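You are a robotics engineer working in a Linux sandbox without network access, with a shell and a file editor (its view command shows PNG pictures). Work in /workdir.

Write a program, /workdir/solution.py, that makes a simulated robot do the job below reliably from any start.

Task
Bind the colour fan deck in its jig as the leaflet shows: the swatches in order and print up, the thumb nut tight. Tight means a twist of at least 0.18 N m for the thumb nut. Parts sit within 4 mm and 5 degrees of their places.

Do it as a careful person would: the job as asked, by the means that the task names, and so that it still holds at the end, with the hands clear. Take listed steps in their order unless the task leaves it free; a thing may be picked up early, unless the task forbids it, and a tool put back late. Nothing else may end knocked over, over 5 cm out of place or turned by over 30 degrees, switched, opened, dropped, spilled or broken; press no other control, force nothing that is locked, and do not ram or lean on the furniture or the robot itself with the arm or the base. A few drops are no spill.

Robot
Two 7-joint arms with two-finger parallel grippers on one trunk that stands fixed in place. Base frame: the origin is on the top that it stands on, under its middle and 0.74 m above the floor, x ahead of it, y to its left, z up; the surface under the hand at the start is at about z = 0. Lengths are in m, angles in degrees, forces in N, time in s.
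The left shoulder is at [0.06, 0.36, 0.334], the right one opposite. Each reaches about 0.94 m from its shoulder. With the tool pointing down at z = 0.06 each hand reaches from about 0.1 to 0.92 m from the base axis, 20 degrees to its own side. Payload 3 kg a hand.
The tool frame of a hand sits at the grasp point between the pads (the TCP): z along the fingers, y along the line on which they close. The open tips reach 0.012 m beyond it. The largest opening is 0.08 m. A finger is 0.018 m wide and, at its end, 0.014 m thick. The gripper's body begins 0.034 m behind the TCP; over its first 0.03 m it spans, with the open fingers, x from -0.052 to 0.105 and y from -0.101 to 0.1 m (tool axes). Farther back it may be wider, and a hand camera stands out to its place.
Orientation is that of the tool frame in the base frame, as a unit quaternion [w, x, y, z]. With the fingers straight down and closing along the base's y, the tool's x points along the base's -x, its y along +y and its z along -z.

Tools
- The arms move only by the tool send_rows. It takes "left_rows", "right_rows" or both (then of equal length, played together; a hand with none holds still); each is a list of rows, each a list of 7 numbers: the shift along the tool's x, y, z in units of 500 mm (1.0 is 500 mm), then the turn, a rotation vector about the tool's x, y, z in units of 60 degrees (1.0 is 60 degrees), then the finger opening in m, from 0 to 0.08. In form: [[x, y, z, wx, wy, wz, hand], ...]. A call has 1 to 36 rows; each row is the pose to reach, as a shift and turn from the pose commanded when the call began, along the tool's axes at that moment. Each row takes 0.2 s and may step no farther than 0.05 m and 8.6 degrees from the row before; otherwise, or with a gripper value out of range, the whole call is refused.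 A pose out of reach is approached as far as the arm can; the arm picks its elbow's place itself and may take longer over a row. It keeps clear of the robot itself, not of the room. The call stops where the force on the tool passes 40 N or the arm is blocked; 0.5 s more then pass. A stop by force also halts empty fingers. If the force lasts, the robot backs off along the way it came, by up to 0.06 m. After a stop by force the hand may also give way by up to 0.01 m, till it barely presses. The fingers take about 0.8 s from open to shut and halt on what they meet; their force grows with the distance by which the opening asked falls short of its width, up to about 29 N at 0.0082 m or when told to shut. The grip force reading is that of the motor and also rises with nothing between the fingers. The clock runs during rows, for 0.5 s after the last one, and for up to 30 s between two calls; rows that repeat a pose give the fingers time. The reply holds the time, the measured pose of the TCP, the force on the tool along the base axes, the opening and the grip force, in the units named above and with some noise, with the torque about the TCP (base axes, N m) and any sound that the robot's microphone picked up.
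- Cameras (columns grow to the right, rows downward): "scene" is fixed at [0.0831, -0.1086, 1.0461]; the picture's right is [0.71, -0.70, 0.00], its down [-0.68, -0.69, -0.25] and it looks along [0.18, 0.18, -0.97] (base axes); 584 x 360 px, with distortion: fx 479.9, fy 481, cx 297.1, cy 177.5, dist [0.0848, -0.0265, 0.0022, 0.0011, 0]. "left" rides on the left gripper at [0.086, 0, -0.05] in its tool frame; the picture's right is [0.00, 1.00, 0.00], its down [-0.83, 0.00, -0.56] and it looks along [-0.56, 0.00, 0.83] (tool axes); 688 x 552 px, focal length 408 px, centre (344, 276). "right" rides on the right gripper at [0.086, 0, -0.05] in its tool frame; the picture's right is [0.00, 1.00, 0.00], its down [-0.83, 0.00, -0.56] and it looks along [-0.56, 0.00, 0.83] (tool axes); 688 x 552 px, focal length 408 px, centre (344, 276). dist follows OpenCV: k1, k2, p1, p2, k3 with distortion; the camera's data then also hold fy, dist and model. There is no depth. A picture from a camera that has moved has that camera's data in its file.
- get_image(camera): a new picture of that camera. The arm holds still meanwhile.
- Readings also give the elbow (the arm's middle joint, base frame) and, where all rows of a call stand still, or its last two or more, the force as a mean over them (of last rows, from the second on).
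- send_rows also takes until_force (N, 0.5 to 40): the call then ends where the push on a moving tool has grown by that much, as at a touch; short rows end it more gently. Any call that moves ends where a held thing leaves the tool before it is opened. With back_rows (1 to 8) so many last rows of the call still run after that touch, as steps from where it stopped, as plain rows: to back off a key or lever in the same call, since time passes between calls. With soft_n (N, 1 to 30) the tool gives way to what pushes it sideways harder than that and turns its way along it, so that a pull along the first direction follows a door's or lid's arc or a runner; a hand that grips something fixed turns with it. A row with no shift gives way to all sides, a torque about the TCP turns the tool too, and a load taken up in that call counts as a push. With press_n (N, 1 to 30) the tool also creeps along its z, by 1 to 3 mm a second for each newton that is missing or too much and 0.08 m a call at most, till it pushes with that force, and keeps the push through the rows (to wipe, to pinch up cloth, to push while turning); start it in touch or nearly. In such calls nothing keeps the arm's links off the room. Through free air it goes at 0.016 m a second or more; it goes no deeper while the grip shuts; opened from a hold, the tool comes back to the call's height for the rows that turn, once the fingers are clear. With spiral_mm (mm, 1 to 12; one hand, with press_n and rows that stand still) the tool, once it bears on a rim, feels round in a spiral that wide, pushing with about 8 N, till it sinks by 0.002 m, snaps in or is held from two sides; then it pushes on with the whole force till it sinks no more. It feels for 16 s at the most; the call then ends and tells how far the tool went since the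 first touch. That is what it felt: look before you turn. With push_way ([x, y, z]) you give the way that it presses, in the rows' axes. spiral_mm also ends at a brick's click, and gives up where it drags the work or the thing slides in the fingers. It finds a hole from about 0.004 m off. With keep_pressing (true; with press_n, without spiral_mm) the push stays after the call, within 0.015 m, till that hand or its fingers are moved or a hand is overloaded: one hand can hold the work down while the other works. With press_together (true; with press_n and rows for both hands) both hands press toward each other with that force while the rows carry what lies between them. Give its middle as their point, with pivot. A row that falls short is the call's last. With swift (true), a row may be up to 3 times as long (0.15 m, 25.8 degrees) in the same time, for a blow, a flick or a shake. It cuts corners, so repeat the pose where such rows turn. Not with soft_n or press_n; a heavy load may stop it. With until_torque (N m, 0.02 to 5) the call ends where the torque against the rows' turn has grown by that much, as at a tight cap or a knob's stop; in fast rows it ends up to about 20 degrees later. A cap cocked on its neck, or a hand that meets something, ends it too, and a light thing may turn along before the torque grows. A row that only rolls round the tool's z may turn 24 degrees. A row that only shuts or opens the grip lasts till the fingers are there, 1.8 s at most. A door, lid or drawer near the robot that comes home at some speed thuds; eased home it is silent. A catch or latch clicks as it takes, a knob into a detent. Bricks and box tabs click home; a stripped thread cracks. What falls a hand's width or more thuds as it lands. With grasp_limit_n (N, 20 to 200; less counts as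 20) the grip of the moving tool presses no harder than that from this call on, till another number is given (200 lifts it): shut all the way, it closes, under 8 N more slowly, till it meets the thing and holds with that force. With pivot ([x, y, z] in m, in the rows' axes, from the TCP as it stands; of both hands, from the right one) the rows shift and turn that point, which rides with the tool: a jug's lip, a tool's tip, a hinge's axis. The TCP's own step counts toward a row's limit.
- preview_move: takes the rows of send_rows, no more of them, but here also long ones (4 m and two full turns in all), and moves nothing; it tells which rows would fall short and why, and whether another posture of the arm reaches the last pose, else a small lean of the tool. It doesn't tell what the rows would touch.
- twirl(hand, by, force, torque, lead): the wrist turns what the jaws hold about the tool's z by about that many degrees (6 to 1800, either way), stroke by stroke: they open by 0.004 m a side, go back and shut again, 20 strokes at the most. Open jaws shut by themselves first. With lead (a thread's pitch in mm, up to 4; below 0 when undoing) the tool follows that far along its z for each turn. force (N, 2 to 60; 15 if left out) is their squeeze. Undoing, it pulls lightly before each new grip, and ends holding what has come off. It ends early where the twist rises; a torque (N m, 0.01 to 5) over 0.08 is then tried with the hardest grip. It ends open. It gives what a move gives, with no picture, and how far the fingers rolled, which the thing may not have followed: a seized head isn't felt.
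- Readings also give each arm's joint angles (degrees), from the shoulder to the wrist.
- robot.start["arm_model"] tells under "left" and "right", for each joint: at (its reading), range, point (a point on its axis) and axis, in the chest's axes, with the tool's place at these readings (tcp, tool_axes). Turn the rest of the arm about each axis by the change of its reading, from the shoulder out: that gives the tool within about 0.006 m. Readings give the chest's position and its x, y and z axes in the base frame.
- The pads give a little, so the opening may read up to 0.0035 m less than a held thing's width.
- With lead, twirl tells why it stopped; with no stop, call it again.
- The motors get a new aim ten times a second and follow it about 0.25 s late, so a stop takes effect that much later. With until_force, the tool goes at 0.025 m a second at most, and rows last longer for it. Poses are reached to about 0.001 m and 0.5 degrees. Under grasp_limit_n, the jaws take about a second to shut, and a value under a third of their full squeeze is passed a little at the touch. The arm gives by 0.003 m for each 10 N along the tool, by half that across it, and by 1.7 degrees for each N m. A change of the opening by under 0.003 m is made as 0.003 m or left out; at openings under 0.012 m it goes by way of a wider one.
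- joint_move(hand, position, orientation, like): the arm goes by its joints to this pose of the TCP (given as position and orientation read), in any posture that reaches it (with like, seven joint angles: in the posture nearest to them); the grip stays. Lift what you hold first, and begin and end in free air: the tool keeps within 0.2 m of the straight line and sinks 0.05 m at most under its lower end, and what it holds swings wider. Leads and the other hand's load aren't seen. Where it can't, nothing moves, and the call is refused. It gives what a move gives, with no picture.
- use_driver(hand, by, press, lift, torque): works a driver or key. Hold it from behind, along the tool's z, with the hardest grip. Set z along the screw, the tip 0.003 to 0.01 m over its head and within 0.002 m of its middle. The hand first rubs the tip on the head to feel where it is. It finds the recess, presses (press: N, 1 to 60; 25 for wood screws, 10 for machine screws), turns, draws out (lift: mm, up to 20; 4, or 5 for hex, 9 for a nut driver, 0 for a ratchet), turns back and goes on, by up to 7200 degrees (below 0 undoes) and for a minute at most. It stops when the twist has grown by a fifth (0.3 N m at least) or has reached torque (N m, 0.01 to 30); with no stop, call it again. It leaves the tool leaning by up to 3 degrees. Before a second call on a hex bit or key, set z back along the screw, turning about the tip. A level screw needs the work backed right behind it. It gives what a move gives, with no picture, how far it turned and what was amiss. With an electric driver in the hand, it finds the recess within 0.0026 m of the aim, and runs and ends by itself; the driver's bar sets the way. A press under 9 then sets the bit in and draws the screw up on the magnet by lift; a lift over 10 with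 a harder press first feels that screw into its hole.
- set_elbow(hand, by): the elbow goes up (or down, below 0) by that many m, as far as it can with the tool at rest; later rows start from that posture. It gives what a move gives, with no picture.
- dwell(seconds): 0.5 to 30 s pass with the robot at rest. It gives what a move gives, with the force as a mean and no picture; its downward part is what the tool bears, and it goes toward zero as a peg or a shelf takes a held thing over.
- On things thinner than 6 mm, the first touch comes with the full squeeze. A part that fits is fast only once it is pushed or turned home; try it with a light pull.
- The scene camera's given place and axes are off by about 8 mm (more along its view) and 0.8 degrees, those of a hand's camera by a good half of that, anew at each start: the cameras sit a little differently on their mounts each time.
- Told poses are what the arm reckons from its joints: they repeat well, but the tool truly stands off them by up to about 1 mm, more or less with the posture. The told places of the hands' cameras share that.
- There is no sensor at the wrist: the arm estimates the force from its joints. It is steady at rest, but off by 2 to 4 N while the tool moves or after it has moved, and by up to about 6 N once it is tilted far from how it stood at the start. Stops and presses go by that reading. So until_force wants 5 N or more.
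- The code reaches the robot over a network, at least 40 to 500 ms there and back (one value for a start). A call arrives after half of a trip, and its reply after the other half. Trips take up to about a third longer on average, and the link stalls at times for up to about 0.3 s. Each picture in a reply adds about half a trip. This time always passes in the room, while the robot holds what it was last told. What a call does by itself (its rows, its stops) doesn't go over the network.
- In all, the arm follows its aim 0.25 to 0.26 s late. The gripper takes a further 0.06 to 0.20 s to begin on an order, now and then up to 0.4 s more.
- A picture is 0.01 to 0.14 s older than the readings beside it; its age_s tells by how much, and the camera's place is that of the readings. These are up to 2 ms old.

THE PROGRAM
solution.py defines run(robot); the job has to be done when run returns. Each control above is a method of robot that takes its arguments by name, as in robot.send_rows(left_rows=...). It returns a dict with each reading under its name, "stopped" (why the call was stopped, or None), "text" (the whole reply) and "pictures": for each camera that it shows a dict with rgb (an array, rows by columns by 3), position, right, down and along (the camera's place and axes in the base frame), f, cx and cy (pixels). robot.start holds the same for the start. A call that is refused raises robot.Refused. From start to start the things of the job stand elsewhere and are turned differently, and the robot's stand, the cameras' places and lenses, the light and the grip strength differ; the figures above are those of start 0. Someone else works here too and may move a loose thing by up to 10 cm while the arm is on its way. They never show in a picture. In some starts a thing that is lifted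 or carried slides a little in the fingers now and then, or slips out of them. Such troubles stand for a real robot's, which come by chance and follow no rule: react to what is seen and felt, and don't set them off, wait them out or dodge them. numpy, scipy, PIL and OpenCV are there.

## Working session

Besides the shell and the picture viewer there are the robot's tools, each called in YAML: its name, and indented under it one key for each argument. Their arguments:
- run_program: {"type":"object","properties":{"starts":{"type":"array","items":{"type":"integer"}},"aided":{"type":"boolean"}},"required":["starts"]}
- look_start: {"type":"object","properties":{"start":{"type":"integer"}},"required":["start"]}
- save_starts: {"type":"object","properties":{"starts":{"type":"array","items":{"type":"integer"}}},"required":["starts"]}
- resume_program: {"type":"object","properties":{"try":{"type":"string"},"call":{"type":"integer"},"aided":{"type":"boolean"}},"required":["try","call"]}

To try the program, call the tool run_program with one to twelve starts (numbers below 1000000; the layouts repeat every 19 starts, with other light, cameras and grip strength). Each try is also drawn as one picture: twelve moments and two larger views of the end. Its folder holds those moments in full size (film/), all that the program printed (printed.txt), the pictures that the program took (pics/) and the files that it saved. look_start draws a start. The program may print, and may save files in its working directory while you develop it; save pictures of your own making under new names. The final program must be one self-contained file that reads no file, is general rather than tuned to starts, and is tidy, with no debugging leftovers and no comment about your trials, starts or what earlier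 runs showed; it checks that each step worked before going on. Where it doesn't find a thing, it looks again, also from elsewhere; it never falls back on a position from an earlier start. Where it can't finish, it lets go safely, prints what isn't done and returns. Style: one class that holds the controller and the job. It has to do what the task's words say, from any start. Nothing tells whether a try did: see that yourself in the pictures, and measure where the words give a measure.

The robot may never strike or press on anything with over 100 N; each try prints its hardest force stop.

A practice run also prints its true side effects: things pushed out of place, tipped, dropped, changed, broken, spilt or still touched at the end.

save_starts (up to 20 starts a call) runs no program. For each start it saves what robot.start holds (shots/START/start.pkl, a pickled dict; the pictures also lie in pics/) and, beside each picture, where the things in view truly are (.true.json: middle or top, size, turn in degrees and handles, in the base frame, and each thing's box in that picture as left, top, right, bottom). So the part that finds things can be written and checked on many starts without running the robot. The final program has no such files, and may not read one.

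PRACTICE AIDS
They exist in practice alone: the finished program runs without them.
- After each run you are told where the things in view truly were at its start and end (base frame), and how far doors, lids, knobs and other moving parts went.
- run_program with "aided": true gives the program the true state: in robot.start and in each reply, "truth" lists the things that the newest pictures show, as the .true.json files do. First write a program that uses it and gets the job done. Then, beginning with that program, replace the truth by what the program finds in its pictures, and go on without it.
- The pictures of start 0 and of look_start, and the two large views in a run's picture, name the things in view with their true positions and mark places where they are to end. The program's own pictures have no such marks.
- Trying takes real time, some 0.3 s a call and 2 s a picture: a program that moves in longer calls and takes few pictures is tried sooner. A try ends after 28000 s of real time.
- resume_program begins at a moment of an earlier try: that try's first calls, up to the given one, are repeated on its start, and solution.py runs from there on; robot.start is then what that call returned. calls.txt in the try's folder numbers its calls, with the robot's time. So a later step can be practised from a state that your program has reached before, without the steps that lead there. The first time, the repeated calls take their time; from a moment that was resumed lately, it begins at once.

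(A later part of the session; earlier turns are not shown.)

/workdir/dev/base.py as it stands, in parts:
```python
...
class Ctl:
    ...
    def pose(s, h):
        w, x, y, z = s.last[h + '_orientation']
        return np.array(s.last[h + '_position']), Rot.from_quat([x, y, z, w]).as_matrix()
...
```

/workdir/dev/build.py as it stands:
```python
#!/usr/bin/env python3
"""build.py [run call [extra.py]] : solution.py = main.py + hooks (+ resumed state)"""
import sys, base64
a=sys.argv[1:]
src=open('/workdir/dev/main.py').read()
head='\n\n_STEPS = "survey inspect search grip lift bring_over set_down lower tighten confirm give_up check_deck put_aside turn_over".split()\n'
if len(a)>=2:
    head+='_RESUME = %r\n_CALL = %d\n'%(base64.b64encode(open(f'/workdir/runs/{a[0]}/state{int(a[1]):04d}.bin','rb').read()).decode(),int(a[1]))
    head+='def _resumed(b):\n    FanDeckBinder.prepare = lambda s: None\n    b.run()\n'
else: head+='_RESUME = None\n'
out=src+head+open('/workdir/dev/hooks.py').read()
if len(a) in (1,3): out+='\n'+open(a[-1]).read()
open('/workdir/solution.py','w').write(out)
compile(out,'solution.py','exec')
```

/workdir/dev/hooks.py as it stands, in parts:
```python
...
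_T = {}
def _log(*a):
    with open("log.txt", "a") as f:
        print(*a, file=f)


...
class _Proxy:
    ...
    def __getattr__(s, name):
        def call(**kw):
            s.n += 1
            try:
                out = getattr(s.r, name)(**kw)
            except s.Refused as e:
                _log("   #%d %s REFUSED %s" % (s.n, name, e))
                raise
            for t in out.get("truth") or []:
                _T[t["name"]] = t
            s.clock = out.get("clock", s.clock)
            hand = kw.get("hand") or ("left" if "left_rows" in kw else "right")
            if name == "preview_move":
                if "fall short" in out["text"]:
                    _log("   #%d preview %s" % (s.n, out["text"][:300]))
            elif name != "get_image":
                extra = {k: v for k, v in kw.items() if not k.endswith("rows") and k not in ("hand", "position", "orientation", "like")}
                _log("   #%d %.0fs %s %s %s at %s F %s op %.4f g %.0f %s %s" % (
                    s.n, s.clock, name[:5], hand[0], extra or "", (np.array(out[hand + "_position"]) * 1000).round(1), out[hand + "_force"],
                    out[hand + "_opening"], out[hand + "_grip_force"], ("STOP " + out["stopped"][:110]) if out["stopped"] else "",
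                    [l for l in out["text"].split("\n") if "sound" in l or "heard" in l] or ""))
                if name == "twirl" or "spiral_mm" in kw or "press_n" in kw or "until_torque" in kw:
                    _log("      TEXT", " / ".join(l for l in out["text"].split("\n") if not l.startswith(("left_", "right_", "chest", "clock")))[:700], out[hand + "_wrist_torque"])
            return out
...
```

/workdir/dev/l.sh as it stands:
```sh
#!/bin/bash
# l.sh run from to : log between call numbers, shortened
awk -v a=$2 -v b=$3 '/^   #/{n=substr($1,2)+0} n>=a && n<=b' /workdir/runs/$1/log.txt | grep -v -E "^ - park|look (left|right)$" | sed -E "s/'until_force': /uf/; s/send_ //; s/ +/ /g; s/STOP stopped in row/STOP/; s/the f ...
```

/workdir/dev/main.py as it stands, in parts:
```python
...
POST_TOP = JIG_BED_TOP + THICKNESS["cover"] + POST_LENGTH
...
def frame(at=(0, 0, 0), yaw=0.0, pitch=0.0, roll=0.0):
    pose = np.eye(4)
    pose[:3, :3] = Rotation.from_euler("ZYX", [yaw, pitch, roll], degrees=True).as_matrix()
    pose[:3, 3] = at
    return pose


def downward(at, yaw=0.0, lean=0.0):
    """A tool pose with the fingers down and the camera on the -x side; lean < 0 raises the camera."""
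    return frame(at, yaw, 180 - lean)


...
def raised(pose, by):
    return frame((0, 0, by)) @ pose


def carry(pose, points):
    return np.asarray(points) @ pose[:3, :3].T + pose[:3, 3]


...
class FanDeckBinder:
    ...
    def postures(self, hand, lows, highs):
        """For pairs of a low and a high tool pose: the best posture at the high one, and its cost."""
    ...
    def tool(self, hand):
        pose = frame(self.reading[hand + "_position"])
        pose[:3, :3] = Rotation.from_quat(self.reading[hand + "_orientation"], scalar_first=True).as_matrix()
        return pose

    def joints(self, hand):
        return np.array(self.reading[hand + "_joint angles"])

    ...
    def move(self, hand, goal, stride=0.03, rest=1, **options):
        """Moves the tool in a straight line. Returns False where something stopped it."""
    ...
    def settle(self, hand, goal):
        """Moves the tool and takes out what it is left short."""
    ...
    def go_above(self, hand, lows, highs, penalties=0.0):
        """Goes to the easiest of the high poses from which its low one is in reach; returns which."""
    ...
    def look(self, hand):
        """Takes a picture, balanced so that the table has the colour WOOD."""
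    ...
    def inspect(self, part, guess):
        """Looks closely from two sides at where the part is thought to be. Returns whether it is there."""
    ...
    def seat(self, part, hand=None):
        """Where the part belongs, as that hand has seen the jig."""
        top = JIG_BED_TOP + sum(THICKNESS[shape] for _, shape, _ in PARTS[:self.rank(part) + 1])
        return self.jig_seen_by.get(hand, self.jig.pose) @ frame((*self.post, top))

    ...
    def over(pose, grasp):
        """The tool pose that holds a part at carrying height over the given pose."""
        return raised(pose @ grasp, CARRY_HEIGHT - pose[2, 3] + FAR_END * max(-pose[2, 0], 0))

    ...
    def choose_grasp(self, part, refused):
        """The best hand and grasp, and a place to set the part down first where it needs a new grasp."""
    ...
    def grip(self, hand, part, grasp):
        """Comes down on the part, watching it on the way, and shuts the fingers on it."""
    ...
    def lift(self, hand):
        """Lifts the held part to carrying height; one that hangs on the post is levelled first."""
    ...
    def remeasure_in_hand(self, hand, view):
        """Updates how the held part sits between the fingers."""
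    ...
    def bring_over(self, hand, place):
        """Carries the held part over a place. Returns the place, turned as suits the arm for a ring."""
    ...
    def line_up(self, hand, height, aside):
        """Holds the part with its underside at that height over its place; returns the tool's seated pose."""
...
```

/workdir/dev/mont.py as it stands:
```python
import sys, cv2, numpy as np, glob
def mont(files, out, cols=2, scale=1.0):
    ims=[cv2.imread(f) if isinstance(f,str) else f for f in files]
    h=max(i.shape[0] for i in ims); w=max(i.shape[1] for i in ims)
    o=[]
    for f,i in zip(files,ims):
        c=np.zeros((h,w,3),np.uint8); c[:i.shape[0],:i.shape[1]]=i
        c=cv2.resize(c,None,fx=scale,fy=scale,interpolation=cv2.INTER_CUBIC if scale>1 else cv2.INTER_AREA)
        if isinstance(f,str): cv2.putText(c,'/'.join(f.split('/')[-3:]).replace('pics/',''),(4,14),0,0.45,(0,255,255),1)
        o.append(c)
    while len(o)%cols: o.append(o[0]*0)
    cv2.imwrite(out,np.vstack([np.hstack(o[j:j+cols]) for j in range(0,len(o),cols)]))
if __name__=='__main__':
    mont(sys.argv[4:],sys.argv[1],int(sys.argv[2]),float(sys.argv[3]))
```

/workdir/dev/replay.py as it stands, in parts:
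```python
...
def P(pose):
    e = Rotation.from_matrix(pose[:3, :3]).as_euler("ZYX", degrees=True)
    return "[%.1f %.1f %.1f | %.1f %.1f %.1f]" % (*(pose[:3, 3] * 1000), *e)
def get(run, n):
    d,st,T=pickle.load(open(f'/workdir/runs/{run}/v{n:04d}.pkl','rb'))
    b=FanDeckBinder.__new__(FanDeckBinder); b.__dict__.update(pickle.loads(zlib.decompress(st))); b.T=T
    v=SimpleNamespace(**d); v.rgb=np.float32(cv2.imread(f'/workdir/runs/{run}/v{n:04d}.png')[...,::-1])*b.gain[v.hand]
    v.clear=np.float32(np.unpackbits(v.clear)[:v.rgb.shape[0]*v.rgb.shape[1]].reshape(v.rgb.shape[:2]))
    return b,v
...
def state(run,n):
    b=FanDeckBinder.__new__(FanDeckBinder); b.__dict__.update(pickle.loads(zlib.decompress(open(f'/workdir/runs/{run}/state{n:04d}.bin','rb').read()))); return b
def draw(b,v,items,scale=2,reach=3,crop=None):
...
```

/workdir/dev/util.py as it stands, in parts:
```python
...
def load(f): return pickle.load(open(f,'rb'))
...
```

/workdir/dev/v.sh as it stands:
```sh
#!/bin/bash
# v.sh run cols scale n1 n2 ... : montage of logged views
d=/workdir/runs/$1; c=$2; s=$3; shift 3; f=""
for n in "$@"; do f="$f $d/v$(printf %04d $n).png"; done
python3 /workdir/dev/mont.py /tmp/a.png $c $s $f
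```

View /tmp/a.png

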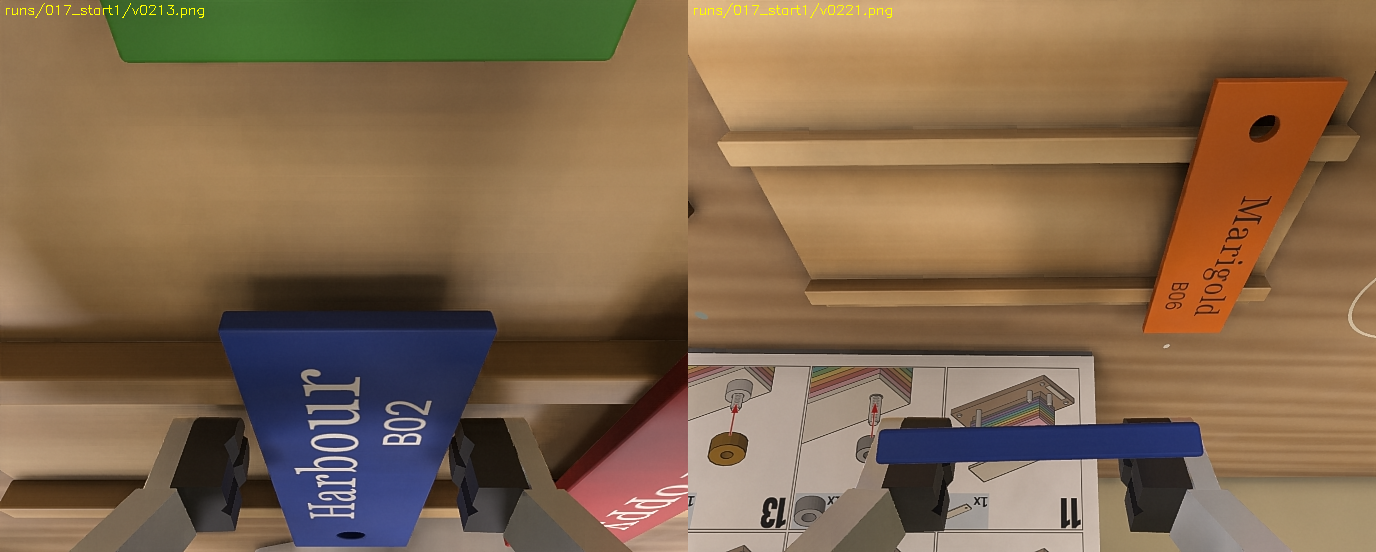

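```bash
cd /workdir/dev; grep -n "== install" ../runs/017_start4/log.txt | tail -2; n=$(grep "== install thumb" ../runs/017_start4/log.txt | awk '{print $6}'); ./l.sh 017_start4 $((n-1)) $((n+75)) 150 | grep -v "fit jig" | head -130
```

```text
686:== install spacer collar call 335 clock 505.5 real 539 cpu 37
748:== install thumb nut call 369 clock 554.5 real 589 cpu 38
 #368 554s l at [288.5 -29.9 134.9] F [-2.9, -1.1, -3.2] op 0.0310 g 0 
 fit spacer collar v[369] [289.0 -29.7 66.7 | 0.5 -0.0 0.0] share 0.97 moved 0.3 mm 0.0 deg T [1. 0.3 0.2]
== install thumb nut call 369 clock 554.5 real 589 cpu 38
 - inspect thumb nut call 369
 #370 558s joint l at [577.5 174.4 501.2] F [-0.3, 0.8, -0.1] op 0.0310 g 0 
 #371 560s joint l at [362.2 470. 834.8] F [-1.0, -1.3, -1.5] op 0.0310 g 0 
 #372 joint_move REFUSED it found no way there; nothing moved
 #373 564s joint r at [ 615.8 -492.2 410.1] F [-0.4, -0.4, 1.2] op 0.0520 g 0 
 #374 565s joint r at [ 534.9 -260.3 169.1] F [-0.5, -0.2, 0.4] op 0.0520 g 0 
 #375 567s r at [ 534.7 -261. 169.3] F [-0.4, -0.2, 0.4] op 0.0800 g 0 
 #377 570s joint r at [ 534. -273.1 169.1] F [0.4, 0.6, 0.4] op 0.0800 g 0 
 #378 571s r at [ 534. -273. 169.1] F [0.4, 0.6, 0.4] op 0.0800 g 0 
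 fit thumb nut v[376] [543.2 -266.0 15.4 | 0.0 -0.0 -0.0] share 0.97 moved 0.5 mm 0.0 deg T [-0.8 -0. 1.9]
 fit thumb nut v[379] [543.1 -267.2 15.4 | -0.0 -0.0 0.0] share 1.00 moved 0.6 mm 0.0 deg T [-0.9 -1.2 1.9]
 fit thumb nut v[376, 379] [543.9 -266.6 13.1 | 0.0 -1.9 -0.2] share 0.96 moved 2.4 mm 1.9 deg T [ 0.1 -0.7 -0.4]
 grasp right [0.0 0.0 0.5 | -90.0 0.0 180.0] slot None
 #380 578s joint r at [ 543.8 -266.6 112.3] F [-0.6, -0.3, 0.7] op 0.0800 g 0 
 - grip right thumb nut call 381
 #382 580s r at [ 543.8 -266.7 112.3] F [-0.5, -0.2, 0.7] op 0.0354 g 0 
 fit thumb nut v[383] [544.2 -267.6 14.4 | 0.0 -1.8 -0.1] share 0.91 moved 1.6 mm 0.1 deg T [ 0.4 -1.6 0.9]
 #384 585s r {uf8} at [ 543.3 -267.7 35.2] F [-1.5, -0.4, 0.3] op 0.0354 g 0 
 fit thumb nut v[385] [543.7 -267.8 14.1 | 0.0 -1.7 -0.1] share 0.70 moved 0.6 mm 0.1 deg T [-0.1 -1.8 0.6]
 fit thumb nut v[383, 385] [543.9 -267.4 13.8 | 0.0 -1.8 0.2] share 0.78 moved 0.7 mm 0.3 deg T [ 0.1 -1.3 0.3]
 #386 586s r at [ 543.5 -267.9 29.7] F [-1.1, 0.0, 1.4] op 0.0354 g 0 
 #387 588s r {uf8} at [ 543.6 -267.6 14.7] F [-1.1, -0.4, 1.7] op 0.0354 g 0 
 fit thumb nut v[388] [543.9 -268.1 13.9 | 0.0 -1.2 0.1] share 0.94 moved 0.7 mm 0.6 deg T [ 0. -2.1 0.4]
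 fit thumb nut v[383, 385, 388] [544.0 -267.0 13.4 | 0.0 -1.4 0.5] share 0.80 moved 0.5 mm 0.5 deg T [ 0.1 -1. -0.1]
 #389 590s r at [ 543.6 -267.5 15. ] F [-0.3, -0.4, 1.3] op 0.0262 g 33 
 - lift right call 389
 #390 592s r at [ 543. -267.8 34.1] F [0.4, 0.0, -1.2] op 0.0262 g 33 
 #391 594s r at [ 543. -268. 113.5] F [-1.1, 0.4, 0.2] op 0.0262 g 33 
 - bring_over right call 391
 #392 598s joint r at [287. -30.2 113. ] F [-0.3, -0.7, 0.0] op 0.0262 g 33 
 #394 599s r at [287.1 -30.3 112.9] F [-0.3, -0.7, 0.0] op 0.0262 g 33 
 - lower right call 394
 fit thumb nut v[395] [287.0 -30.6 111.6 | -79.9 0.8 -0.5] share 1.00 moved 0.8 mm 0.7 deg T [-1. -0.5 1.1]
 in hand [0.1 -0.2 1.3 | -89.9 -1.4 -179.9]
 #396 601s r at [287.6 -29.7 99.2] F [-0.5, -0.4, 1.0] op 0.0262 g 33 
 fit thumb nut v[397] [287.3 -30.0 98.0 | -80.0 -0.0 -0.3] share 0.98 moved 0.1 mm 0.2 deg T [-1.7 -0. 0.5]
 in hand [0.2 -0.2 1.3 | -89.9 -1.6 179.9]
 #398 602s r at [288.3 -30.1 96.1] F [-0.2, -0.3, 0.7] op 0.0262 g 33 
 #399 604s r {uf6} at [288.4 -29.9 94. ] F [-0.2, -0.2, 1.2] op 0.0262 g 33 STOP 6 (right hand): FORCE
 fit thumb nut v[400] [288.4 -30.2 92.6 | -80.0 -0.1 -0.3] share 0.98 moved 0.0 mm 0.1 deg T [-1.6 -0.2 1.1]
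 in hand [0.2 -0.2 1.2 | -89.9 -1.5 179.9]
 #401 606s r at [288.3 -29.9 99.5] F [-0.2, -0.4, -0.3] op 0.0262 g 33 
 fit thumb nut v[402] [288.2 -30.5 98.4 | -80.0 0.0 -0.4] share 1.00 moved 0.0 mm 0.1 deg T [-0.8 -0.5 0.9]
 in hand [0.2 -0.2 1.2 | -89.9 -1.6 179.8]
 #403 608s r at [288.3 -29.9 99.5] F [-0.1, -0.4, -0.3] op 0.0262 g 33 
 fit thumb nut v[404] [288.1 -30.5 98.5 | -80.0 -0.0 -0.3] share 1.00 moved 0.2 mm 0.0 deg T [-1. -0.5 1. ]
 in hand [0.4 -0.1 1.2 | -89.9 -1.6 179.9]
 #405 610s r at [288.3 -30.2 96.2] F [-0.2, -0.5, 0.4] op 0.0262 g 33 
 #406 611s r {uf6} at [288.4 -29.9 94.1] F [-0.4, -0.2, 0.9] op 0.0262 g 32 STOP 6 (right hand): FORCE
 fit thumb nut v[407] [288.1 -30.1 93.0 | -80.0 -0.0 -0.5] share 0.98 moved 0.0 mm 0.2 deg T [-1. -0.1 1.5]
 in hand [0.4 -0.2 1.2 | -89.9 -1.6 179.7]
 #408 613s r at [288.1 -30.2 98.7] F [0.3, -0.5, -0.3] op 0.0262 g 33 
 fit thumb nut v[409] [288.0 -30.5 97.7 | -80.0 0.1 -0.5] share 1.00 moved 0.0 mm 0.1 deg T [-1.1 -0.5 1.2]
 in hand [0.3 -0.1 1.2 | -89.9 -1.7 179.7]
 #410 615s r at [288.7 -30.7 98.5] F [0.3, -0.4, -0.6] op 0.0262 g 33 
 fit thumb nut v[411] [288.6 -30.9 97.4 | -80.0 -0.3 0.1] share 1.00 moved 0.0 mm 0.2 deg T [-1.4 0.1 0.9]
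 in hand [0.4 -0.1 1.1 | -89.9 -1.6 179.9]
 #412 616s r at [289. -30.8 96.6] F [0.1, -0.5, 0.0] op 0.0262 g 33 
 #413 618s r {uf6} at [289.4 -29.9 94.1] F [-0.2, 0.2, 0.3] op 0.0262 g 32 STOP 6 (right hand): FORCE
 fit thumb nut v[414] [289.0 -30.1 93.1 | -80.0 -0.3 -0.2] share 0.98 moved 0.0 mm 0.3 deg T [-1.1 -0.2 0.6]
 in hand [0.4 -0.1 1.1 | -89.9 -1.6 179.6]
 #415 620s r at [288.8 -30.7 98.3] F [-0.5, 0.3, -0.8] op 0.0262 g 33 
 fit thumb nut v[416] [288.8 -31.0 97.2 | -80.0 -0.3 -0.2] share 0.98 moved 0.0 mm 0.1 deg T [-1.2 -0.1 0.7]
 in hand [0.4 -0.1 1.1 | -89.9 -1.6 179.6]
 #417 622s r at [288.6 -28.8 98.6] F [-0.7, 0.0, -1.0] op 0.0262 g 32 
 fit thumb nut v[418] [288.2 -29.3 97.4 | -80.0 0.0 0.1] share 1.00 moved 0.0 mm 0.1 deg T [-1.8 -0.3 0.9]
 in hand [0.4 -0.1 1.1 | -89.9 -1.5 179.6]
 #419 624s r at [288.8 -29. 95.9] F [-0.7, 0.2, -0.9] op 0.0262 g 33 
 #420 625s r {uf6} at [288.8 -29. 94.1] F [-0.8, 0.0, -0.2] op 0.0262 g 33 STOP 5 (right hand): FORCE
 fit thumb nut v[421] [288.4 -29.3 93.1 | -80.0 0.0 -0.1] share 0.98 moved 0.0 mm 0.1 deg T [-1.6 -0.3 0.6]
 in hand [0.4 -0.1 1.1 | -89.9 -1.5 179.5]
 #422 627s r at [288.4 -29.3 99.2] F [-0.7, 0.5, -1.2] op 0.0262 g 33 
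 fit thumb nut v[423] [288.3 -29.7 98.1 | -80.0 -0.1 0.0] share 0.98 moved 0.1 mm 0.1 deg T [-1.7 -0.8 0.6]
 in hand [0.4 -0.1 1.1 | -89.9 -1.4 179.6]
 #424 629s r at [287.9 -29.8 98.8] F [-0.2, 0.2, -0.8] op 0.0262 g 33 
 fit thumb nut v[425] [287.6 -29.9 97.7 | -80.0 0.0 -0.1] share 0.98 moved 0.0 mm 0.2 deg T [-1.4 0.1 1.2]
 in hand [0.4 -0.1 1.1 | -89.9 -1.5 179.5]
 #426 631s r at [287.9 -29.7 96. ] F [-0.1, 0.4, -0.4] op 0.0262 g 33 
 #427 632s r {uf6} at [287.9 -29.5 94. ] F [-0.2, 0.0, 0.2] op 0.0262 g 33 STOP 5 (right hand): FORCE
 fit thumb nut v[428] [287.7 -29.7 92.8 | -80.0 0.0 -0.2] share 0.96 moved 0.1 mm 0.2 deg T [-1.3 -0.7 1.3]
 in hand [0.3 -0.1 1.1 | -89.9 -1.5 179.3]
 #429 634s r at [288. -29.6 99.4] F [-0.2, 0.2, -0.3] op 0.0262 g 33 
 fit thumb nut v[430] [287.7 -29.6 98.3 | -80.0 -0.2 -0.1] share 0.96 moved 0.1 mm 0.3 deg T [-1.3 0.4 0.8]
 in hand [0.4 -0.1 1.1 | -89.9 -1.3 179.4]
 #431 636s r at [287.4 -30.5 99.1] F [-0.3, 0.4, -0.3] op 0.0262 g 33 
 fit thumb nut v[432] [287.2 -30.8 98.1 | -80.0 -0.0 -0.1] share 1.00 moved 0.0 mm 0.1 deg T [-1.8 -0.8 0.6]
 in hand [0.4 -0.1 1.1 | -89.9 -1.4 179.4]
 #433 637s r at [287.5 -30.5 96.1] F [-0.4, 0.3, 0.0] op 0.0262 g 33 
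 #434 639s r {uf6} at [287.4 -29.9 93. ] F [-1.0, -0.2, -0.4] op 0.0262 g 33 STOP 6 (right hand): FORCE
 fit thumb nut v[435] [287.3 -30.2 91.8 | -80.0 0.0 -0.3] share 0.98 moved 0.1 mm 0.2 deg T [-1.8 -0.2 1.3]
 in hand [0.4 -0.1 1.1 | -89.9 -1.5 179.2]
 #436 641s r at [287.3 -30.3 99.4] F [-0.6, -0.3, -0.7] op 0.0262 g 32 
 fit thumb nut v[437] [287.1 -30.5 98.2 | -80.0 -0.1 -0.3] share 1.00 moved 0.1 mm 0.1 deg T [-0.9 -0.6 0.7]
 in hand [0.4 -0.1 1.1 | -89.9 -1.4 179.2]
 #438 643s r at [287.6 -31.6 99.1] F [-0.5, 0.0, -0.5] op 0.0262 g 33 
 fit thumb nut v[439] [287.6 -32.0 98.1 | -80.0 0.0 -0.2] share 1.00 moved 0.0 mm 0.2 deg T [-1.4 -0. 0.6]
 in hand [0.5 -0.1 1.1 | -89.9 -1.5 179.3]
 #440 645s r at [288. -31.5 96.8] F [-0.5, -0.1, -0.6] op 0.0262 g 33 
 #441 647s r {uf6} at [288.2 -31. 94.2] F [0.2, 0.4, 0.5] op 0.0262 g 33 STOP 6 (right hand): FORCE
 fit thumb nut v[442] [287.7 -31.3 93.0 | -80.0 -0.0 -0.3] share 0.98 moved 0.0 mm 0.1 deg T [-1.3 -0.3 0.5]
 in hand [0.4 -0.1 1.1 | -89.9 -1.5 179.3]
 #443 648s r at [287.7 -31.5 98.6] F [-0.2, 0.9, -0.4] op 0.0262 g 33 
 fit thumb nut v[444] [287.4 -31.7 97.7 | -80.0 -0.1 -0.2] share 0.98 moved 0.0 mm 0.1 deg T [-1.6 -0.7 1.2]
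 in hand [0.4 -0.1 1.1 | -89.9 -1.4 179.3]
```

```bash
cd /workdir/dev; ./l.sh 017_start4 360 412 150 | grep "fit jig"; ./v.sh 017_start4 2 1 395 397; python3 -c "
from replay import *
b,v=get('017_start4',397); print(b.post, {k:P(x) for k,x in b.jig_seen_by.items()}, P(v.tool), P(b.mount_error['right']))
ims=[]
for n in (395,397):
    b,v=get('017_start4',n); ims.append(draw(b,v,[(b.jig,b.jig.pose)],1.3))
cv2.imwrite('/tmp/a.png',np.hstack(ims))"
```

```text
 fit jig v[360] [336.0 -29.3 0.0 | 0.2 -0.0 -0.0] share 0.91 moved 0.3 mm 0.2 deg 
 fit jig v[360] [336.0 -29.3 0.0 | 0.2 -0.0 -0.0] share 0.91 moved 0.3 mm 0.2 deg 
 fit jig v[362] [335.9 -28.9 0.0 | 0.5 0.0 -0.0] share 0.89 moved 0.3 mm 0.2 deg 
 fit jig v[362] [335.9 -28.9 0.0 | 0.5 0.0 -0.0] share 0.89 moved 0.3 mm 0.2 deg 
 fit jig v[369] [336.4 -28.9 0.0 | 0.5 -0.0 0.0] share 0.86 moved 0.4 mm 0.0 deg 
 fit jig v[369] [336.4 -28.9 0.0 | 0.5 -0.0 0.0] share 0.86 moved 0.4 mm 0.0 deg 
 fit jig v[395] [334.8 -30.0 -0.0 | 0.2 -0.0 -0.0] share 0.84 moved 0.2 mm 0.1 deg 
 fit jig v[395] [334.8 -30.0 -0.0 | 0.2 -0.0 -0.0] share 0.84 moved 0.2 mm 0.1 deg 
 fit jig v[397] [335.0 -30.1 -0.0 | 0.1 -0.0 0.0] share 0.84 moved 0.2 mm 0.1 deg 
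 fit jig v[397] [335.0 -30.0 -0.0 | 0.1 -0.0 0.0] share 0.84 moved 0.2 mm 0.1 deg 
 fit jig v[402] [335.0 -30.3 -0.0 | 0.1 -0.0 -0.0] share 0.81 moved 0.2 mm 0.0 deg 
 fit jig v[402] [335.0 -30.3 -0.0 | 0.1 -0.0 -0.0] share 0.81 moved 0.2 mm 0.0 deg 
 fit jig v[404] [335.0 -30.2 -0.0 | 0.1 -0.0 -0.0] share 0.80 moved 0.1 mm 0.0 deg 
 fit jig v[404] [335.0 -30.2 -0.0 | 0.1 -0.0 -0.0] share 0.79 moved 0.1 mm 0.0 deg 
 fit jig v[409] [335.1 -30.0 -0.0 | 0.1 -0.0 0.0] share 0.81 moved 0.1 mm 0.0 deg 
 fit jig v[409] [335.1 -30.0 -0.0 | 0.1 -0.0 0.0] share 0.81 moved 0.1 mm 0.0 deg 
 fit jig v[411] [334.9 -30.0 -0.0 | 0.1 -0.0 -0.0] share 0.80 moved 0.2 mm 0.0 deg 
 fit jig v[411] [334.9 -30.0 -0.0 | 0.1 -0.0 -0.0] share 0.80 moved 0.2 mm 0.0 deg 
[-0.047 -0.   ] {'left': '[336.4 -28.9 0.0 | 0.5 -0.0 0.0]', 'right': '[334.8 -30.0 -0.0 | 0.2 -0.0 -0.0]'} [287.5 -29.8 99.3 | -169.8 -0.2 -178.4] [6.9 1.7 6.8 | 0.3 -0.2 -0.2]
```

View /tmp/a.png

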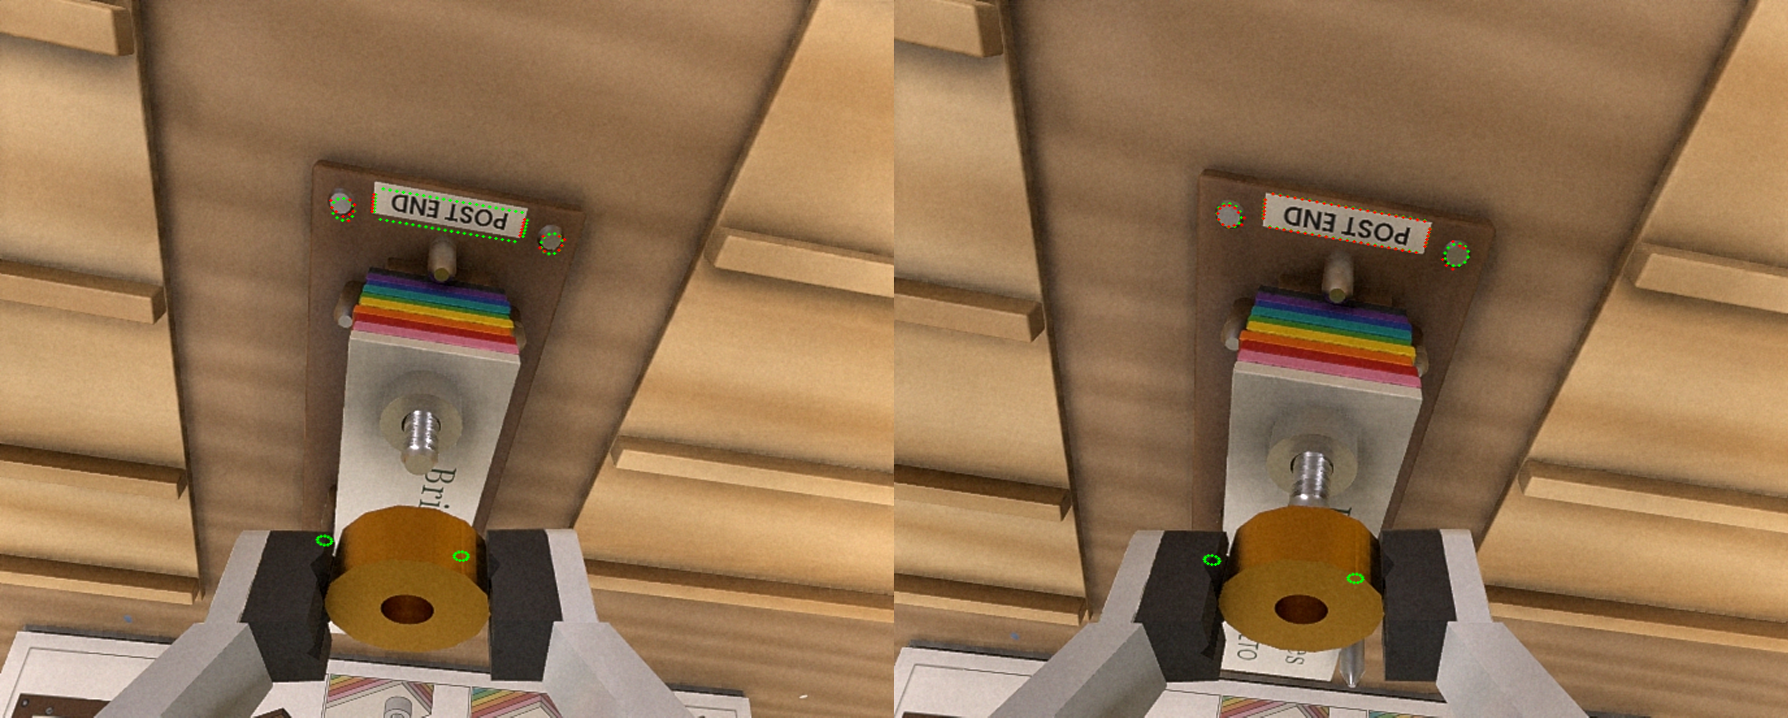

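```bash
cd /workdir/dev; grep -n " 554.5 s" ../runs/017_start4/calls.txt; grep -c REFUSED ../runs/017_start4/log.txt;  grep -B2 -A2 REFUSED ../runs/017_start[34]/log.txt | cut -c1-150
python3 - <<'EOF'
s=open('hooks.py').read()
s=s.replace('''                _log("   #%d %s REFUSED %s" % (s.n, name, e))
''','''                s.n -= 1
                _log("   #%d %s REFUSED %s %s" % (s.n, name, e, {k: np.round(v, 3).tolist() for k, v in kw.items() if k in ("position", "like")}))
''')
s=s.replace('''                if name == "twirl" or''','''                if name == "joint_move":
                    d = np.array(out[hand + "_joint angles"]) - kw["like"]
                    if abs(d).max() > 6:
                        _log("      POSTURE differs", d.round(), np.round(kw["like"]))
                if name == "twirl" or''')
open('hooks.py','w').write(s)
EOF
cat > x_spiral.py <<'EOF'
def _resumed(b):
    part = b.parts[-1]
    b.inspect(part, part.pose)
    hand, grasp, slot = b.choose_grasp(part, [])
    b.go_above(hand, [part.pose @ grasp], [b.over(part.pose, grasp)])
    b.grip(hand, part, grasp)
    b.lift(hand)
    b.bring_over(hand, b.seat(part, hand))
    for aside, press in (((0, 0, 0), 5), ((0.001, 0, 0), 8), ((-0.0013, 0.002, 0), 5), ((-0.0035, 0, 0), 5), ((-0.0013, -0.002, 0), 3), ((-0.0013, 0, 0), 5)):
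        _log("ASIDE", aside, press)
        b.line_up(hand, POST_TOP + 0.003, aside)
        start = b.aim[hand]
        b.move(hand, raised(start, -0.0075), 0.001, 0, until_force=6)
        b.reading = b.robot.send_rows(**{hand + "_rows": [[0, 0, 0, 0, 0, 0, 0]] * 3}, press_n=press, spiral_mm=3)
        b.aim[hand] = b.tool(hand)
        b.remeasure_in_hand(hand, b.look(hand))
        _log("cover", _T["back cover"]["centre"], _T["back cover"]["tilt"], _T["thumb nut"])
        b.move(hand, raised(b.aim[hand], 0.014), 0.003, rest=2)
EOF
```

```text
368:368 554.5 s send_rows
1
../runs/017_start3/log.txt-  grasp left [65.0 0.0 5.0 | 180.0 0.0 180.0] slot None
../runs/017_start3/log.txt-   #314 589s joint l  at [ 410.6 -283.2  118.8] F [-1.6, 3.4, 0.4] op 0.0516 g 0  
../runs/017_start3/log.txt:   #315 joint_move REFUSED it found no way there; nothing moved
../runs/017_start3/log.txt-   #316 592s joint l  at [ 625.3 -188.   218.1] F [-1.0, 2.3, 4.8] op 0.0516 g 0  
../runs/017_start3/log.txt:   #317 joint_move REFUSED it found no way there; nothing moved
../runs/017_start3/log.txt-   #318 596s joint l  at [ 612.8 -233.7  275. ] F [-2.1, -2.0, 0.1] op 0.0516 g 0  
../runs/017_start3/log.txt:   #319 joint_move REFUSED it found no way there; nothing moved
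../runs/017_start3/log.txt-   #320 598s joint l  at [ 518.3 -297.9  336.4] F [-0.9, -0.2, -1.4] op 0.0516 g 0  
../runs/017_start3/log.txt:   #321 joint_move REFUSED it found no way there; nothing moved
../runs/017_start3/log.txt- - search red swatch call 321
../runs/017_start3/log.txt-   #322 604s joint l  at [ 350.5 -341.4  290.9] F [-1.5, 0.1, -0.8] op 0.0516 g 0  
--
../runs/017_start3/log.txt-  fit red swatch v[327, 330] [240.2 -389.4 18.4 | -0.1 0.2 0.2] share 1.00 moved 1.1 mm 0.3 deg vs truth [-0.3  1.5  0.2]
../runs/017_start3/log.txt-  grasp left [65.0 0.0 6.0 | 180.0 -10.0 180.0] slot None
../runs/017_start3/log.txt:   #331 joint_move REFUSED it found no way there; nothing moved
../runs/017_start3/log.txt-   #332 624s joint l  at [ 651.8 -264.9  388.8] F [-2.3, 0.1, -0.6] op 0.0798 g 0  
../runs/017_start3/log.txt:   #333 joint_move REFUSED it found no way there; nothing moved
../runs/017_start3/log.txt-   #334 627s joint l  at [ 575.3 -189.4  247. ] F [-2.5, 1.5, 0.8] op 0.0798 g 0  
../runs/017_start3/log.txt:   #335 joint_move REFUSED it found no way there; nothing moved
../runs/017_start3/log.txt-   #336 629s joint l  at [ 609.7 -257.4  551.6] F [-2.3, -1.9, -2.5] op 0.0798 g 0  
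../runs/017_start3/log.txt:   #337 joint_move REFUSED it found no way there; nothing moved
../runs/017_start3/log.txt- - search red swatch call 337
../runs/017_start3/log.txt-   #338 634s joint l  at [ 350.2 -339.4  290.7] F [-1.0, -1.5, 0.8] op 0.0798 g 0  
--
../runs/017_start4/log.txt-   #370 558s joint l  at [577.5 174.4 501.2] F [-0.3, 0.8, -0.1] op 0.0310 g 0  
../runs/017_start4/log.txt-   #371 560s joint l  at [362.2 470.  834.8] F [-1.0, -1.3, -1.5] op 0.0310 g 0  
../runs/017_start4/log.txt:   #372 joint_move REFUSED it found no way there; nothing moved
../runs/017_start4/log.txt-   #373 564s joint r  at [ 615.8 -492.2  410.1] F [-0.4, -0.4, 1.2] op 0.0520 g 0  
../runs/017_start4/log.txt-   #374 565s joint r  at [ 534.9 -260.3  169.1] F [-0.5, -0.2, 0.4] op 0.0520 g 0  
```

```bash
cd /workdir/dev; ./build.py 017_start4 369 x_spiral.py; python3 - <<'EOF'
from replay import *
import pickle
b=state('017_start4',369)
s=pickle.load(open('/workdir/shots/4/start.pkl','rb'))
print(b.joints('right'), b.joints('left'))
point=b.parts[-1].pose[:3,3]; hand='right'; distance=.23
poses = [downward((0, 0, 0), yaw, lean) for lean in (-5,-15) for yaw in (-70,-35)]
poses = [frame(point - carry(pose @ b.mount[hand], (0, -0.1 * distance, distance))) @ pose for pose in poses]
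print(b.postures(hand,poses,poses))
EOF
```

```text
[-20.2 -25.    0.1  70.    0.1 109.9  -0.1] [ 55.8   5.1   3.7 146.8  -1.2  28.2  45.6]
(array([[ 12.041,   5.862,  -0.789, 138.228,   8.379,  36.969,  74.51 ],
       [  9.246,   5.935,   1.823, 137.416,   5.29 ,  40.247,  41.918],
       [  4.837,   7.957,   0.947, 134.741,  21.353,  43.096,  59.37 ],
       [  4.4  ,  11.963,   2.508, 127.583,  11.956,  52.346,  33.598]]), array([0.076, 0.059, 0.186, 0.121]))
```

resume_program:
  try: "017_start4"
  call: 369
  aided: true

```text
start 4: the program ran to its end; ended at 738 s after 78 calls; force stops 0; side effects: fan nut is still touched; picture: runs/019_start4/film.png
truly, at the start (base frame, m): back cover middle [0.305, 0.037, 0.043], turned 107.0 degrees; purple swatch middle [0.375, 0.161, 0.016], turned -90.0 degrees; blue swatch middle [0.263, -0.228, 0.016], turned -91.0 degrees; teal swatch middle [0.215, 0.236, 0.016], turned 90.0 degrees; green swatch middle [0.423, -0.23, 0.016], turned -91.0 degrees; yellow swatch middle [0.215, 0.086, 0.016], turned -90.0 degrees; orange swatch middle [0.375, 0.236, 0.016], turned -90.0 degrees; red swatch middle [0.261, -0.303, 0.016], turned 89.0 degrees; pink swatch middle [0.215, 0.161, 0.016], turned -90.0 degrees; front cover middle [0.424, -0.155, 0.016], turned -91.0 degrees; spacer collar middle [0.454, 0.344, 0.005], turned 0.0 degrees; thumb nut middle [0.544, -0.266, 0.007], turned -44.0 degrees; leaflet middle [0.618, -0.009, 0.133], turned -89.0 degrees; ribbed drying board middle [0.295, 0.161, 0.007], turned -90.0 degrees; ribbed drying board middle [0.343, -0.229, 0.007], turned -91.0 degrees
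truly, at the end (base frame, m): back cover middle [0.335, -0.03, 0.063], turned -89.0 degrees; purple swatch middle [0.335, -0.03, 0.039], turned -90.0 degrees; blue swatch middle [0.335, -0.029, 0.042], turned -90.0 degrees; teal swatch middle [0.335, -0.03, 0.046], turned -90.0 degrees; green swatch middle [0.335, -0.03, 0.05], turned -90.0 degrees; yellow swatch middle [0.334, -0.03, 0.054], turned -90.0 degrees; orange swatch middle [0.335, -0.03, 0.058], turned -89.0 degrees; red swatch middle [0.334, -0.03, 0.062], turned -90.0 degrees; pink swatch middle [0.334, -0.03, 0.066], turned -90.0 degrees; front cover middle [0.334, -0.03, 0.07], turned -90.0 degrees; spacer collar middle [0.287, -0.031, 0.076], turned 5.0 degrees; thumb nut middle [0.287, -0.032, 0.095], turned -102.0 degrees; ribbed drying board middle [0.295, 0.161, 0.007], turned -90.0 degrees; ribbed drying board middle [0.343, -0.229, 0.007], turned -91.0 degrees; leaflet middle [0.619, -0.006, 0.133], turned -89.0 degrees; green tester pot middle [0.322, -0.391, 0.026], turned -105.0 degrees
```

```bash
cd /workdir/dev; ./l.sh 019_start4 369 500 420 | grep -v -E "fit jig|in hand" | grep -E -A1 "REFUSED|POSTURE|ASIDE|uf6|spiral|TEXT|cover" | grep -v "^--" | sed -E "s/'name.*'centre'//; s/'size.*'yaw'//"
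```

```text
 #371 joint_move REFUSED it found no way there; nothing moved {'position': [0.535, -0.26, 0.169], 'like': [9.246, 5.935, 1.823, 137.416, 5.29, 40.247, 41.918]}
 #372 564s joint r at [ 615.5 -491.6 409.7] F [-0.2, -0.4, 1.4] op 0.0520 g 0 
 POSTURE differs [-7. -0. 7. 0. -1. -0. 1.] [ 9. 6. 2. 137. 5. 40. 42.]
 #374 567s r at [ 534.3 -260.8 169.2] F [-0.6, -0.2, -0.1] op 0.0800 g 0 
 POSTURE differs [-7. -0. 7. 0. -1. -0. 0.] [ 13. 6. -2. 137. -3. 42. -22.]
 #377 571s r at [ 534.2 -273. 169. ] F [-0.1, 0.4, 0.3] op 0.0800 g 0 
 POSTURE differs [-9. 0. 9. -0. -0. -0. 0.] [ 54. 2. 1. 156. -2. 22. 42.]
 #394 600s r at [287.7 -30.3 111.9] F [0.4, 0.0, 0.7] op 0.0244 g 33 
ASIDE (0, 0, 0) 5
 fit thumb nut v[395] [288.3 -30.2 112.3 | -60.0 -0.8 1.0] share 0.80 moved 0.7 mm 1.6 deg T [-0.6 -0.2 0.8]
 #399 606s r {uf6} at [287.5 -30.4 92.2] F [-0.2, -0.7, 0.8] op 0.0244 g 33 STOP 6 (right hand): FORCE
 #400 612s r {'press_n': 5, 'spiral_mm': 3} at [286.7 -31.5 88. ] F [-1.2, 1.8, 1.0] op 0.0244 g 33 STOP 3 (right hand): it sank and bears again, or is held from two sides; the commanded pose is now t 
 TEXT right joints allow a turn about the tool's z of: [80.0, -290.0] / the right tool went since the first touch: [-0.0007, -0.0012, -0.0043] / stopped in row 3 (right hand): it sank and bears again, or is held from two sides; the commanded pose is now the measured one [-0.09, 0.03, -0.21]
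 fit thumb nut v[401] [287.1 -31.6 88.1 | -59.8 0.3 0.5] share 0.96 moved 0.0 mm 0.2 deg T [-0.9 -0.6 0.6]
cover [0.336, -0.03, 0.049] 0 {: [0.288, -0.031, 0.081], : -96.0, 'tilt': 0, 'foot_top_z': [0.074, 0.087]}
 #402 615s r at [286.6 -31.2 100.8] F [-0.1, -0.4, -2.8] op 0.0244 g 33 
ASIDE (0.001, 0, 0) 8
 fit thumb nut v[403] [287.2 -31.0 101.2 | -59.8 0.4 0.3] share 0.92 moved 0.0 mm 0.1 deg T [-0.8 0.1 0.7]
 #407 620s r {uf6} at [287.2 -30.1 93.9] F [-1.6, -0.8, 0.5] op 0.0244 g 33 STOP 3 (right hand): FORCE
 #408 632s r {'press_n': 8, 'spiral_mm': 3} at [285.6 -33.7 88.3] F [-0.4, 1.5, 1.7] op 0.0244 g 33 STOP 3 (right hand): it sank and bears again, or is held from two sides; the commanded pose is now t 
 TEXT right joints allow a turn about the tool's z of: [80.0, -290.0] / the right tool went since the first touch: [-0.0004, -0.0034, -0.0034] / stopped in row 3 (right hand): it sank and bears again, or is held from two sides; the commanded pose is now the measured one [-0.15, -0.01, -0.01]
 fit thumb nut v[409] [286.0 -33.9 88.7 | -60.3 1.3 1.7] share 0.90 moved 0.2 mm 1.2 deg T [-0.9 -0.7 1.2]
cover [0.335, -0.031, 0.05] 3 {: [0.287, -0.033, 0.081], : -98.0, 'tilt': 3, 'foot_top_z': [0.074, 0.089]}
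 #410 634s r at [286. -33.8 101.9] F [-0.7, 0.2, -2.0] op 0.0244 g 33 
ASIDE (-0.0013, 0.002, 0) 5
 fit thumb nut v[411] [286.3 -33.8 102.3 | -60.3 1.5 2.0] share 0.88 moved 0.1 mm 0.3 deg T [-1.6 -0.6 0.8]
 #415 640s r {uf6} at [286.3 -28.9 87.9] F [-2.1, -1.0, -0.3] op 0.0244 g 33 
 #416 657s r {'press_n': 5, 'spiral_mm': 3} at [282.4 -28.9 88.7] F [0.2, 0.5, 0.5] op 0.0244 g 33 
 TEXT right joints allow a turn about the tool's z of: [80.0, -290.0] / the right tool went since the first touch: [-0.0039, -0.0001, 0.0009] [-0.18, 0.18, -0.04]
 fit thumb nut v[417] [282.4 -28.8 89.2 | -60.9 -1.2 1.4] share 0.86 moved 0.4 mm 1.7 deg T [-1.3 -0.9 1.8]
cover [0.333, -0.029, 0.051] 2 {: [0.284, -0.028, 0.081], : -98.0, 'tilt': 2, 'foot_top_z': [0.074, 0.088]}
 #418 659s r at [282.3 -29.5 101.5] F [1.2, -0.2, -2.8] op 0.0244 g 33 
ASIDE (-0.0035, 0, 0) 5
 fit thumb nut v[419] [282.6 -29.1 101.8 | -60.9 -1.8 1.5] share 0.86 moved 0.2 mm 0.5 deg T [-1.2 -0.2 1.3]
 #424 667s r {uf6} at [284.6 -30.5 88.3] F [1.1, 0.8, -0.7] op 0.0244 g 33 STOP 8 (right hand): FORCE
 #425 684s r {'press_n': 5, 'spiral_mm': 3} at [284.1 -32.9 88.6] F [0.0, 0.0, 3.0] op 0.0244 g 33 
 TEXT right joints allow a turn about the tool's z of: [80.0, -290.0] / the right tool went since the first touch: [-0.0003, -0.0026, 0.0006] [-0.25, -0.05, -0.09]
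 fit thumb nut v[426] [284.4 -33.0 88.9 | -60.5 0.6 1.0] share 0.86 moved 0.3 mm 1.6 deg T [-1.6 -0.8 1.4]
cover [0.334, -0.031, 0.05] 2 {: [0.286, -0.032, 0.081], : -98.0, 'tilt': 2, 'foot_top_z': [0.074, 0.088]}
 #427 686s r at [283.3 -33.4 100.9] F [-0.7, 0.2, -3.9] op 0.0244 g 33 
ASIDE (-0.0013, -0.002, 0) 3
 fit thumb nut v[428] [283.7 -33.5 101.2 | -60.5 1.0 1.5] share 0.90 moved 0.2 mm 0.5 deg T [-1.2 -0.3 1.7]
 #433 694s r {uf6} at [285.5 -31.4 88.6] F [-0.8, 1.9, -0.8] op 0.0244 g 33 STOP 8 (right hand): FORCE
 #434 711s r {'press_n': 3, 'spiral_mm': 3} at [284.7 -29. 88.5] F [2.1, 0.8, 0.3] op 0.0244 g 33 
 TEXT right joints allow a turn about the tool's z of: [80.0, -290.0] / the right tool went since the first touch: [-0.001, 0.0027, 0.0002] [0.07, 0.12, -0.11]
 fit thumb nut v[435] [285.4 -29.2 88.5 | -62.6 -0.8 -0.1] share 0.90 moved 0.2 mm 0.6 deg T [-1.6 -0.2 1. ]
cover [0.334, -0.03, 0.049] 1 {: [0.287, -0.029, 0.081], : -100.0, 'tilt': 1, 'foot_top_z': [0.074, 0.088]}
 #436 713s r at [284.4 -29.3 101.1] F [0.1, -0.6, -2.2] op 0.0244 g 33 
ASIDE (-0.0013, 0, 0) 5
 fit thumb nut v[437] [285.1 -29.5 100.7 | -62.6 -1.2 -0.4] share 0.88 moved 0.1 mm 0.2 deg T [-0.9 -0.6 1.2]
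 #443 721s r {uf6} at [285.3 -30.2 88.7] F [0.8, -0.1, -0.5] op 0.0244 g 33 
 #444 736s r {'press_n': 5, 'spiral_mm': 3} at [284.9 -32.2 89.1] F [-0.6, 0.8, 0.5] op 0.0244 g 33 STOP 3 (right hand): it sank and bears again, or is held from two sides; the commanded pose is now t 
 TEXT right joints allow a turn about the tool's z of: [80.0, -300.0] / the right tool went since the first touch: [-0.0004, -0.0019, 0.0006] / stopped in row 3 (right hand): it sank and bears again, or is held from two sides; the commanded pose is now the measured one [-0.19, 0.08, -0.02]
 fit thumb nut v[445] [285.4 -32.4 88.9 | -64.7 0.8 1.0] share 0.88 moved 0.3 mm 0.8 deg T [-1.6 -0.2 1.4]
cover [0.335, -0.03, 0.05] 2 {: [0.287, -0.032, 0.081], : -102.0, 'tilt': 2, 'foot_top_z': [0.074, 0.088]}
 #446 738s r at [285.1 -32.5 102.6] F [0.3, -0.1, -3.5] op 0.0244 g 34 
```

```bash
cd /workdir/dev; cat > x_spiral.py <<'EOF'
def _resumed(b):
    part = b.parts[-1]
    b.inspect(part, part.pose)
    hand, grasp, slot = b.choose_grasp(part, [])
    b.go_above(hand, [part.pose @ grasp], [b.over(part.pose, grasp)])
    b.grip(hand, part, grasp)
    b.lift(hand)
    b.bring_over(hand, b.seat(part, hand))
    b.line_up(hand, POST_TOP + 0.002, (0, 0, 0))
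    base = b.aim[hand]
    pts = [(x, y) for x in np.arange(-4, 3) * 0.0007 for y in np.arange(-3, 4) * 0.0007]
    pts.sort(key=lambda p: -np.hypot(p[0] + 0.0007, p[1]))
    for i, (x, y) in enumerate(pts[12:]):
        start = frame((x, y, 0)) @ base
        b.settle(hand, start)
        b.move(hand, raised(start, -0.0045), 0.001, 0, until_force=10)
        t = b.tool(hand); st = b.reading["stopped"]
        _log("PECK %.1f %.1f -> %s %s" % (x * 1000, y * 1000, ((t - base)[:3, 3] * 1000).round(1), bool(st)), b.reading[hand + "_force"])
        b.move(hand, raised(start, 0.002), 0.003, rest=1)
        if t[2, 3] - base[2, 3] < -0.003:
            b.look(hand)
            if _T["spacer collar"]["centre"][2] > 0.0645:
                _log("PECK CAUGHT"); break
EOF
./build.py 017_start4 369 x_spiral.py; python3 -c "
from replay import *
b=state('017_start4',369); print(np.c_[np.arange(312)*.005-.66,b.frontier][60:190:4].T)
im=cv2.imread('/workdir/runs/017_start4/v0395.png')[280:400,260:390]; im2=cv2.imread('/workdir/runs/017_start4/v0369.png')[280:400,260:390]
cv2.imwrite('/tmp/a.png',cv2.resize(np.hstack([im,im2]),None,fx=5,fy=5,interpolation=cv2.INTER_CUBIC))"
```

```text
[[-0.36  -0.34  -0.32  -0.3   -0.28  -0.26  -0.24  -0.22  -0.2   -0.18  -0.16  -0.14  -0.12  -0.1   -0.08  -0.06  -0.04  -0.02   0.     0.02   0.04   0.06   0.08   0.1    0.12   0.14   0.16   0.18
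   0.2    0.22   0.24   0.26   0.28 ]
 [ 0.625  0.625  0.625  0.625  0.625  0.625  0.625  0.625  0.625  0.625  0.625  0.625  0.625  0.625  0.625  0.625  0.52   0.52   0.52   0.52   0.52   0.52   0.52   0.52   0.52   0.52   0.52   0.595
   0.595  0.615  0.615  0.615  0.625]]
```

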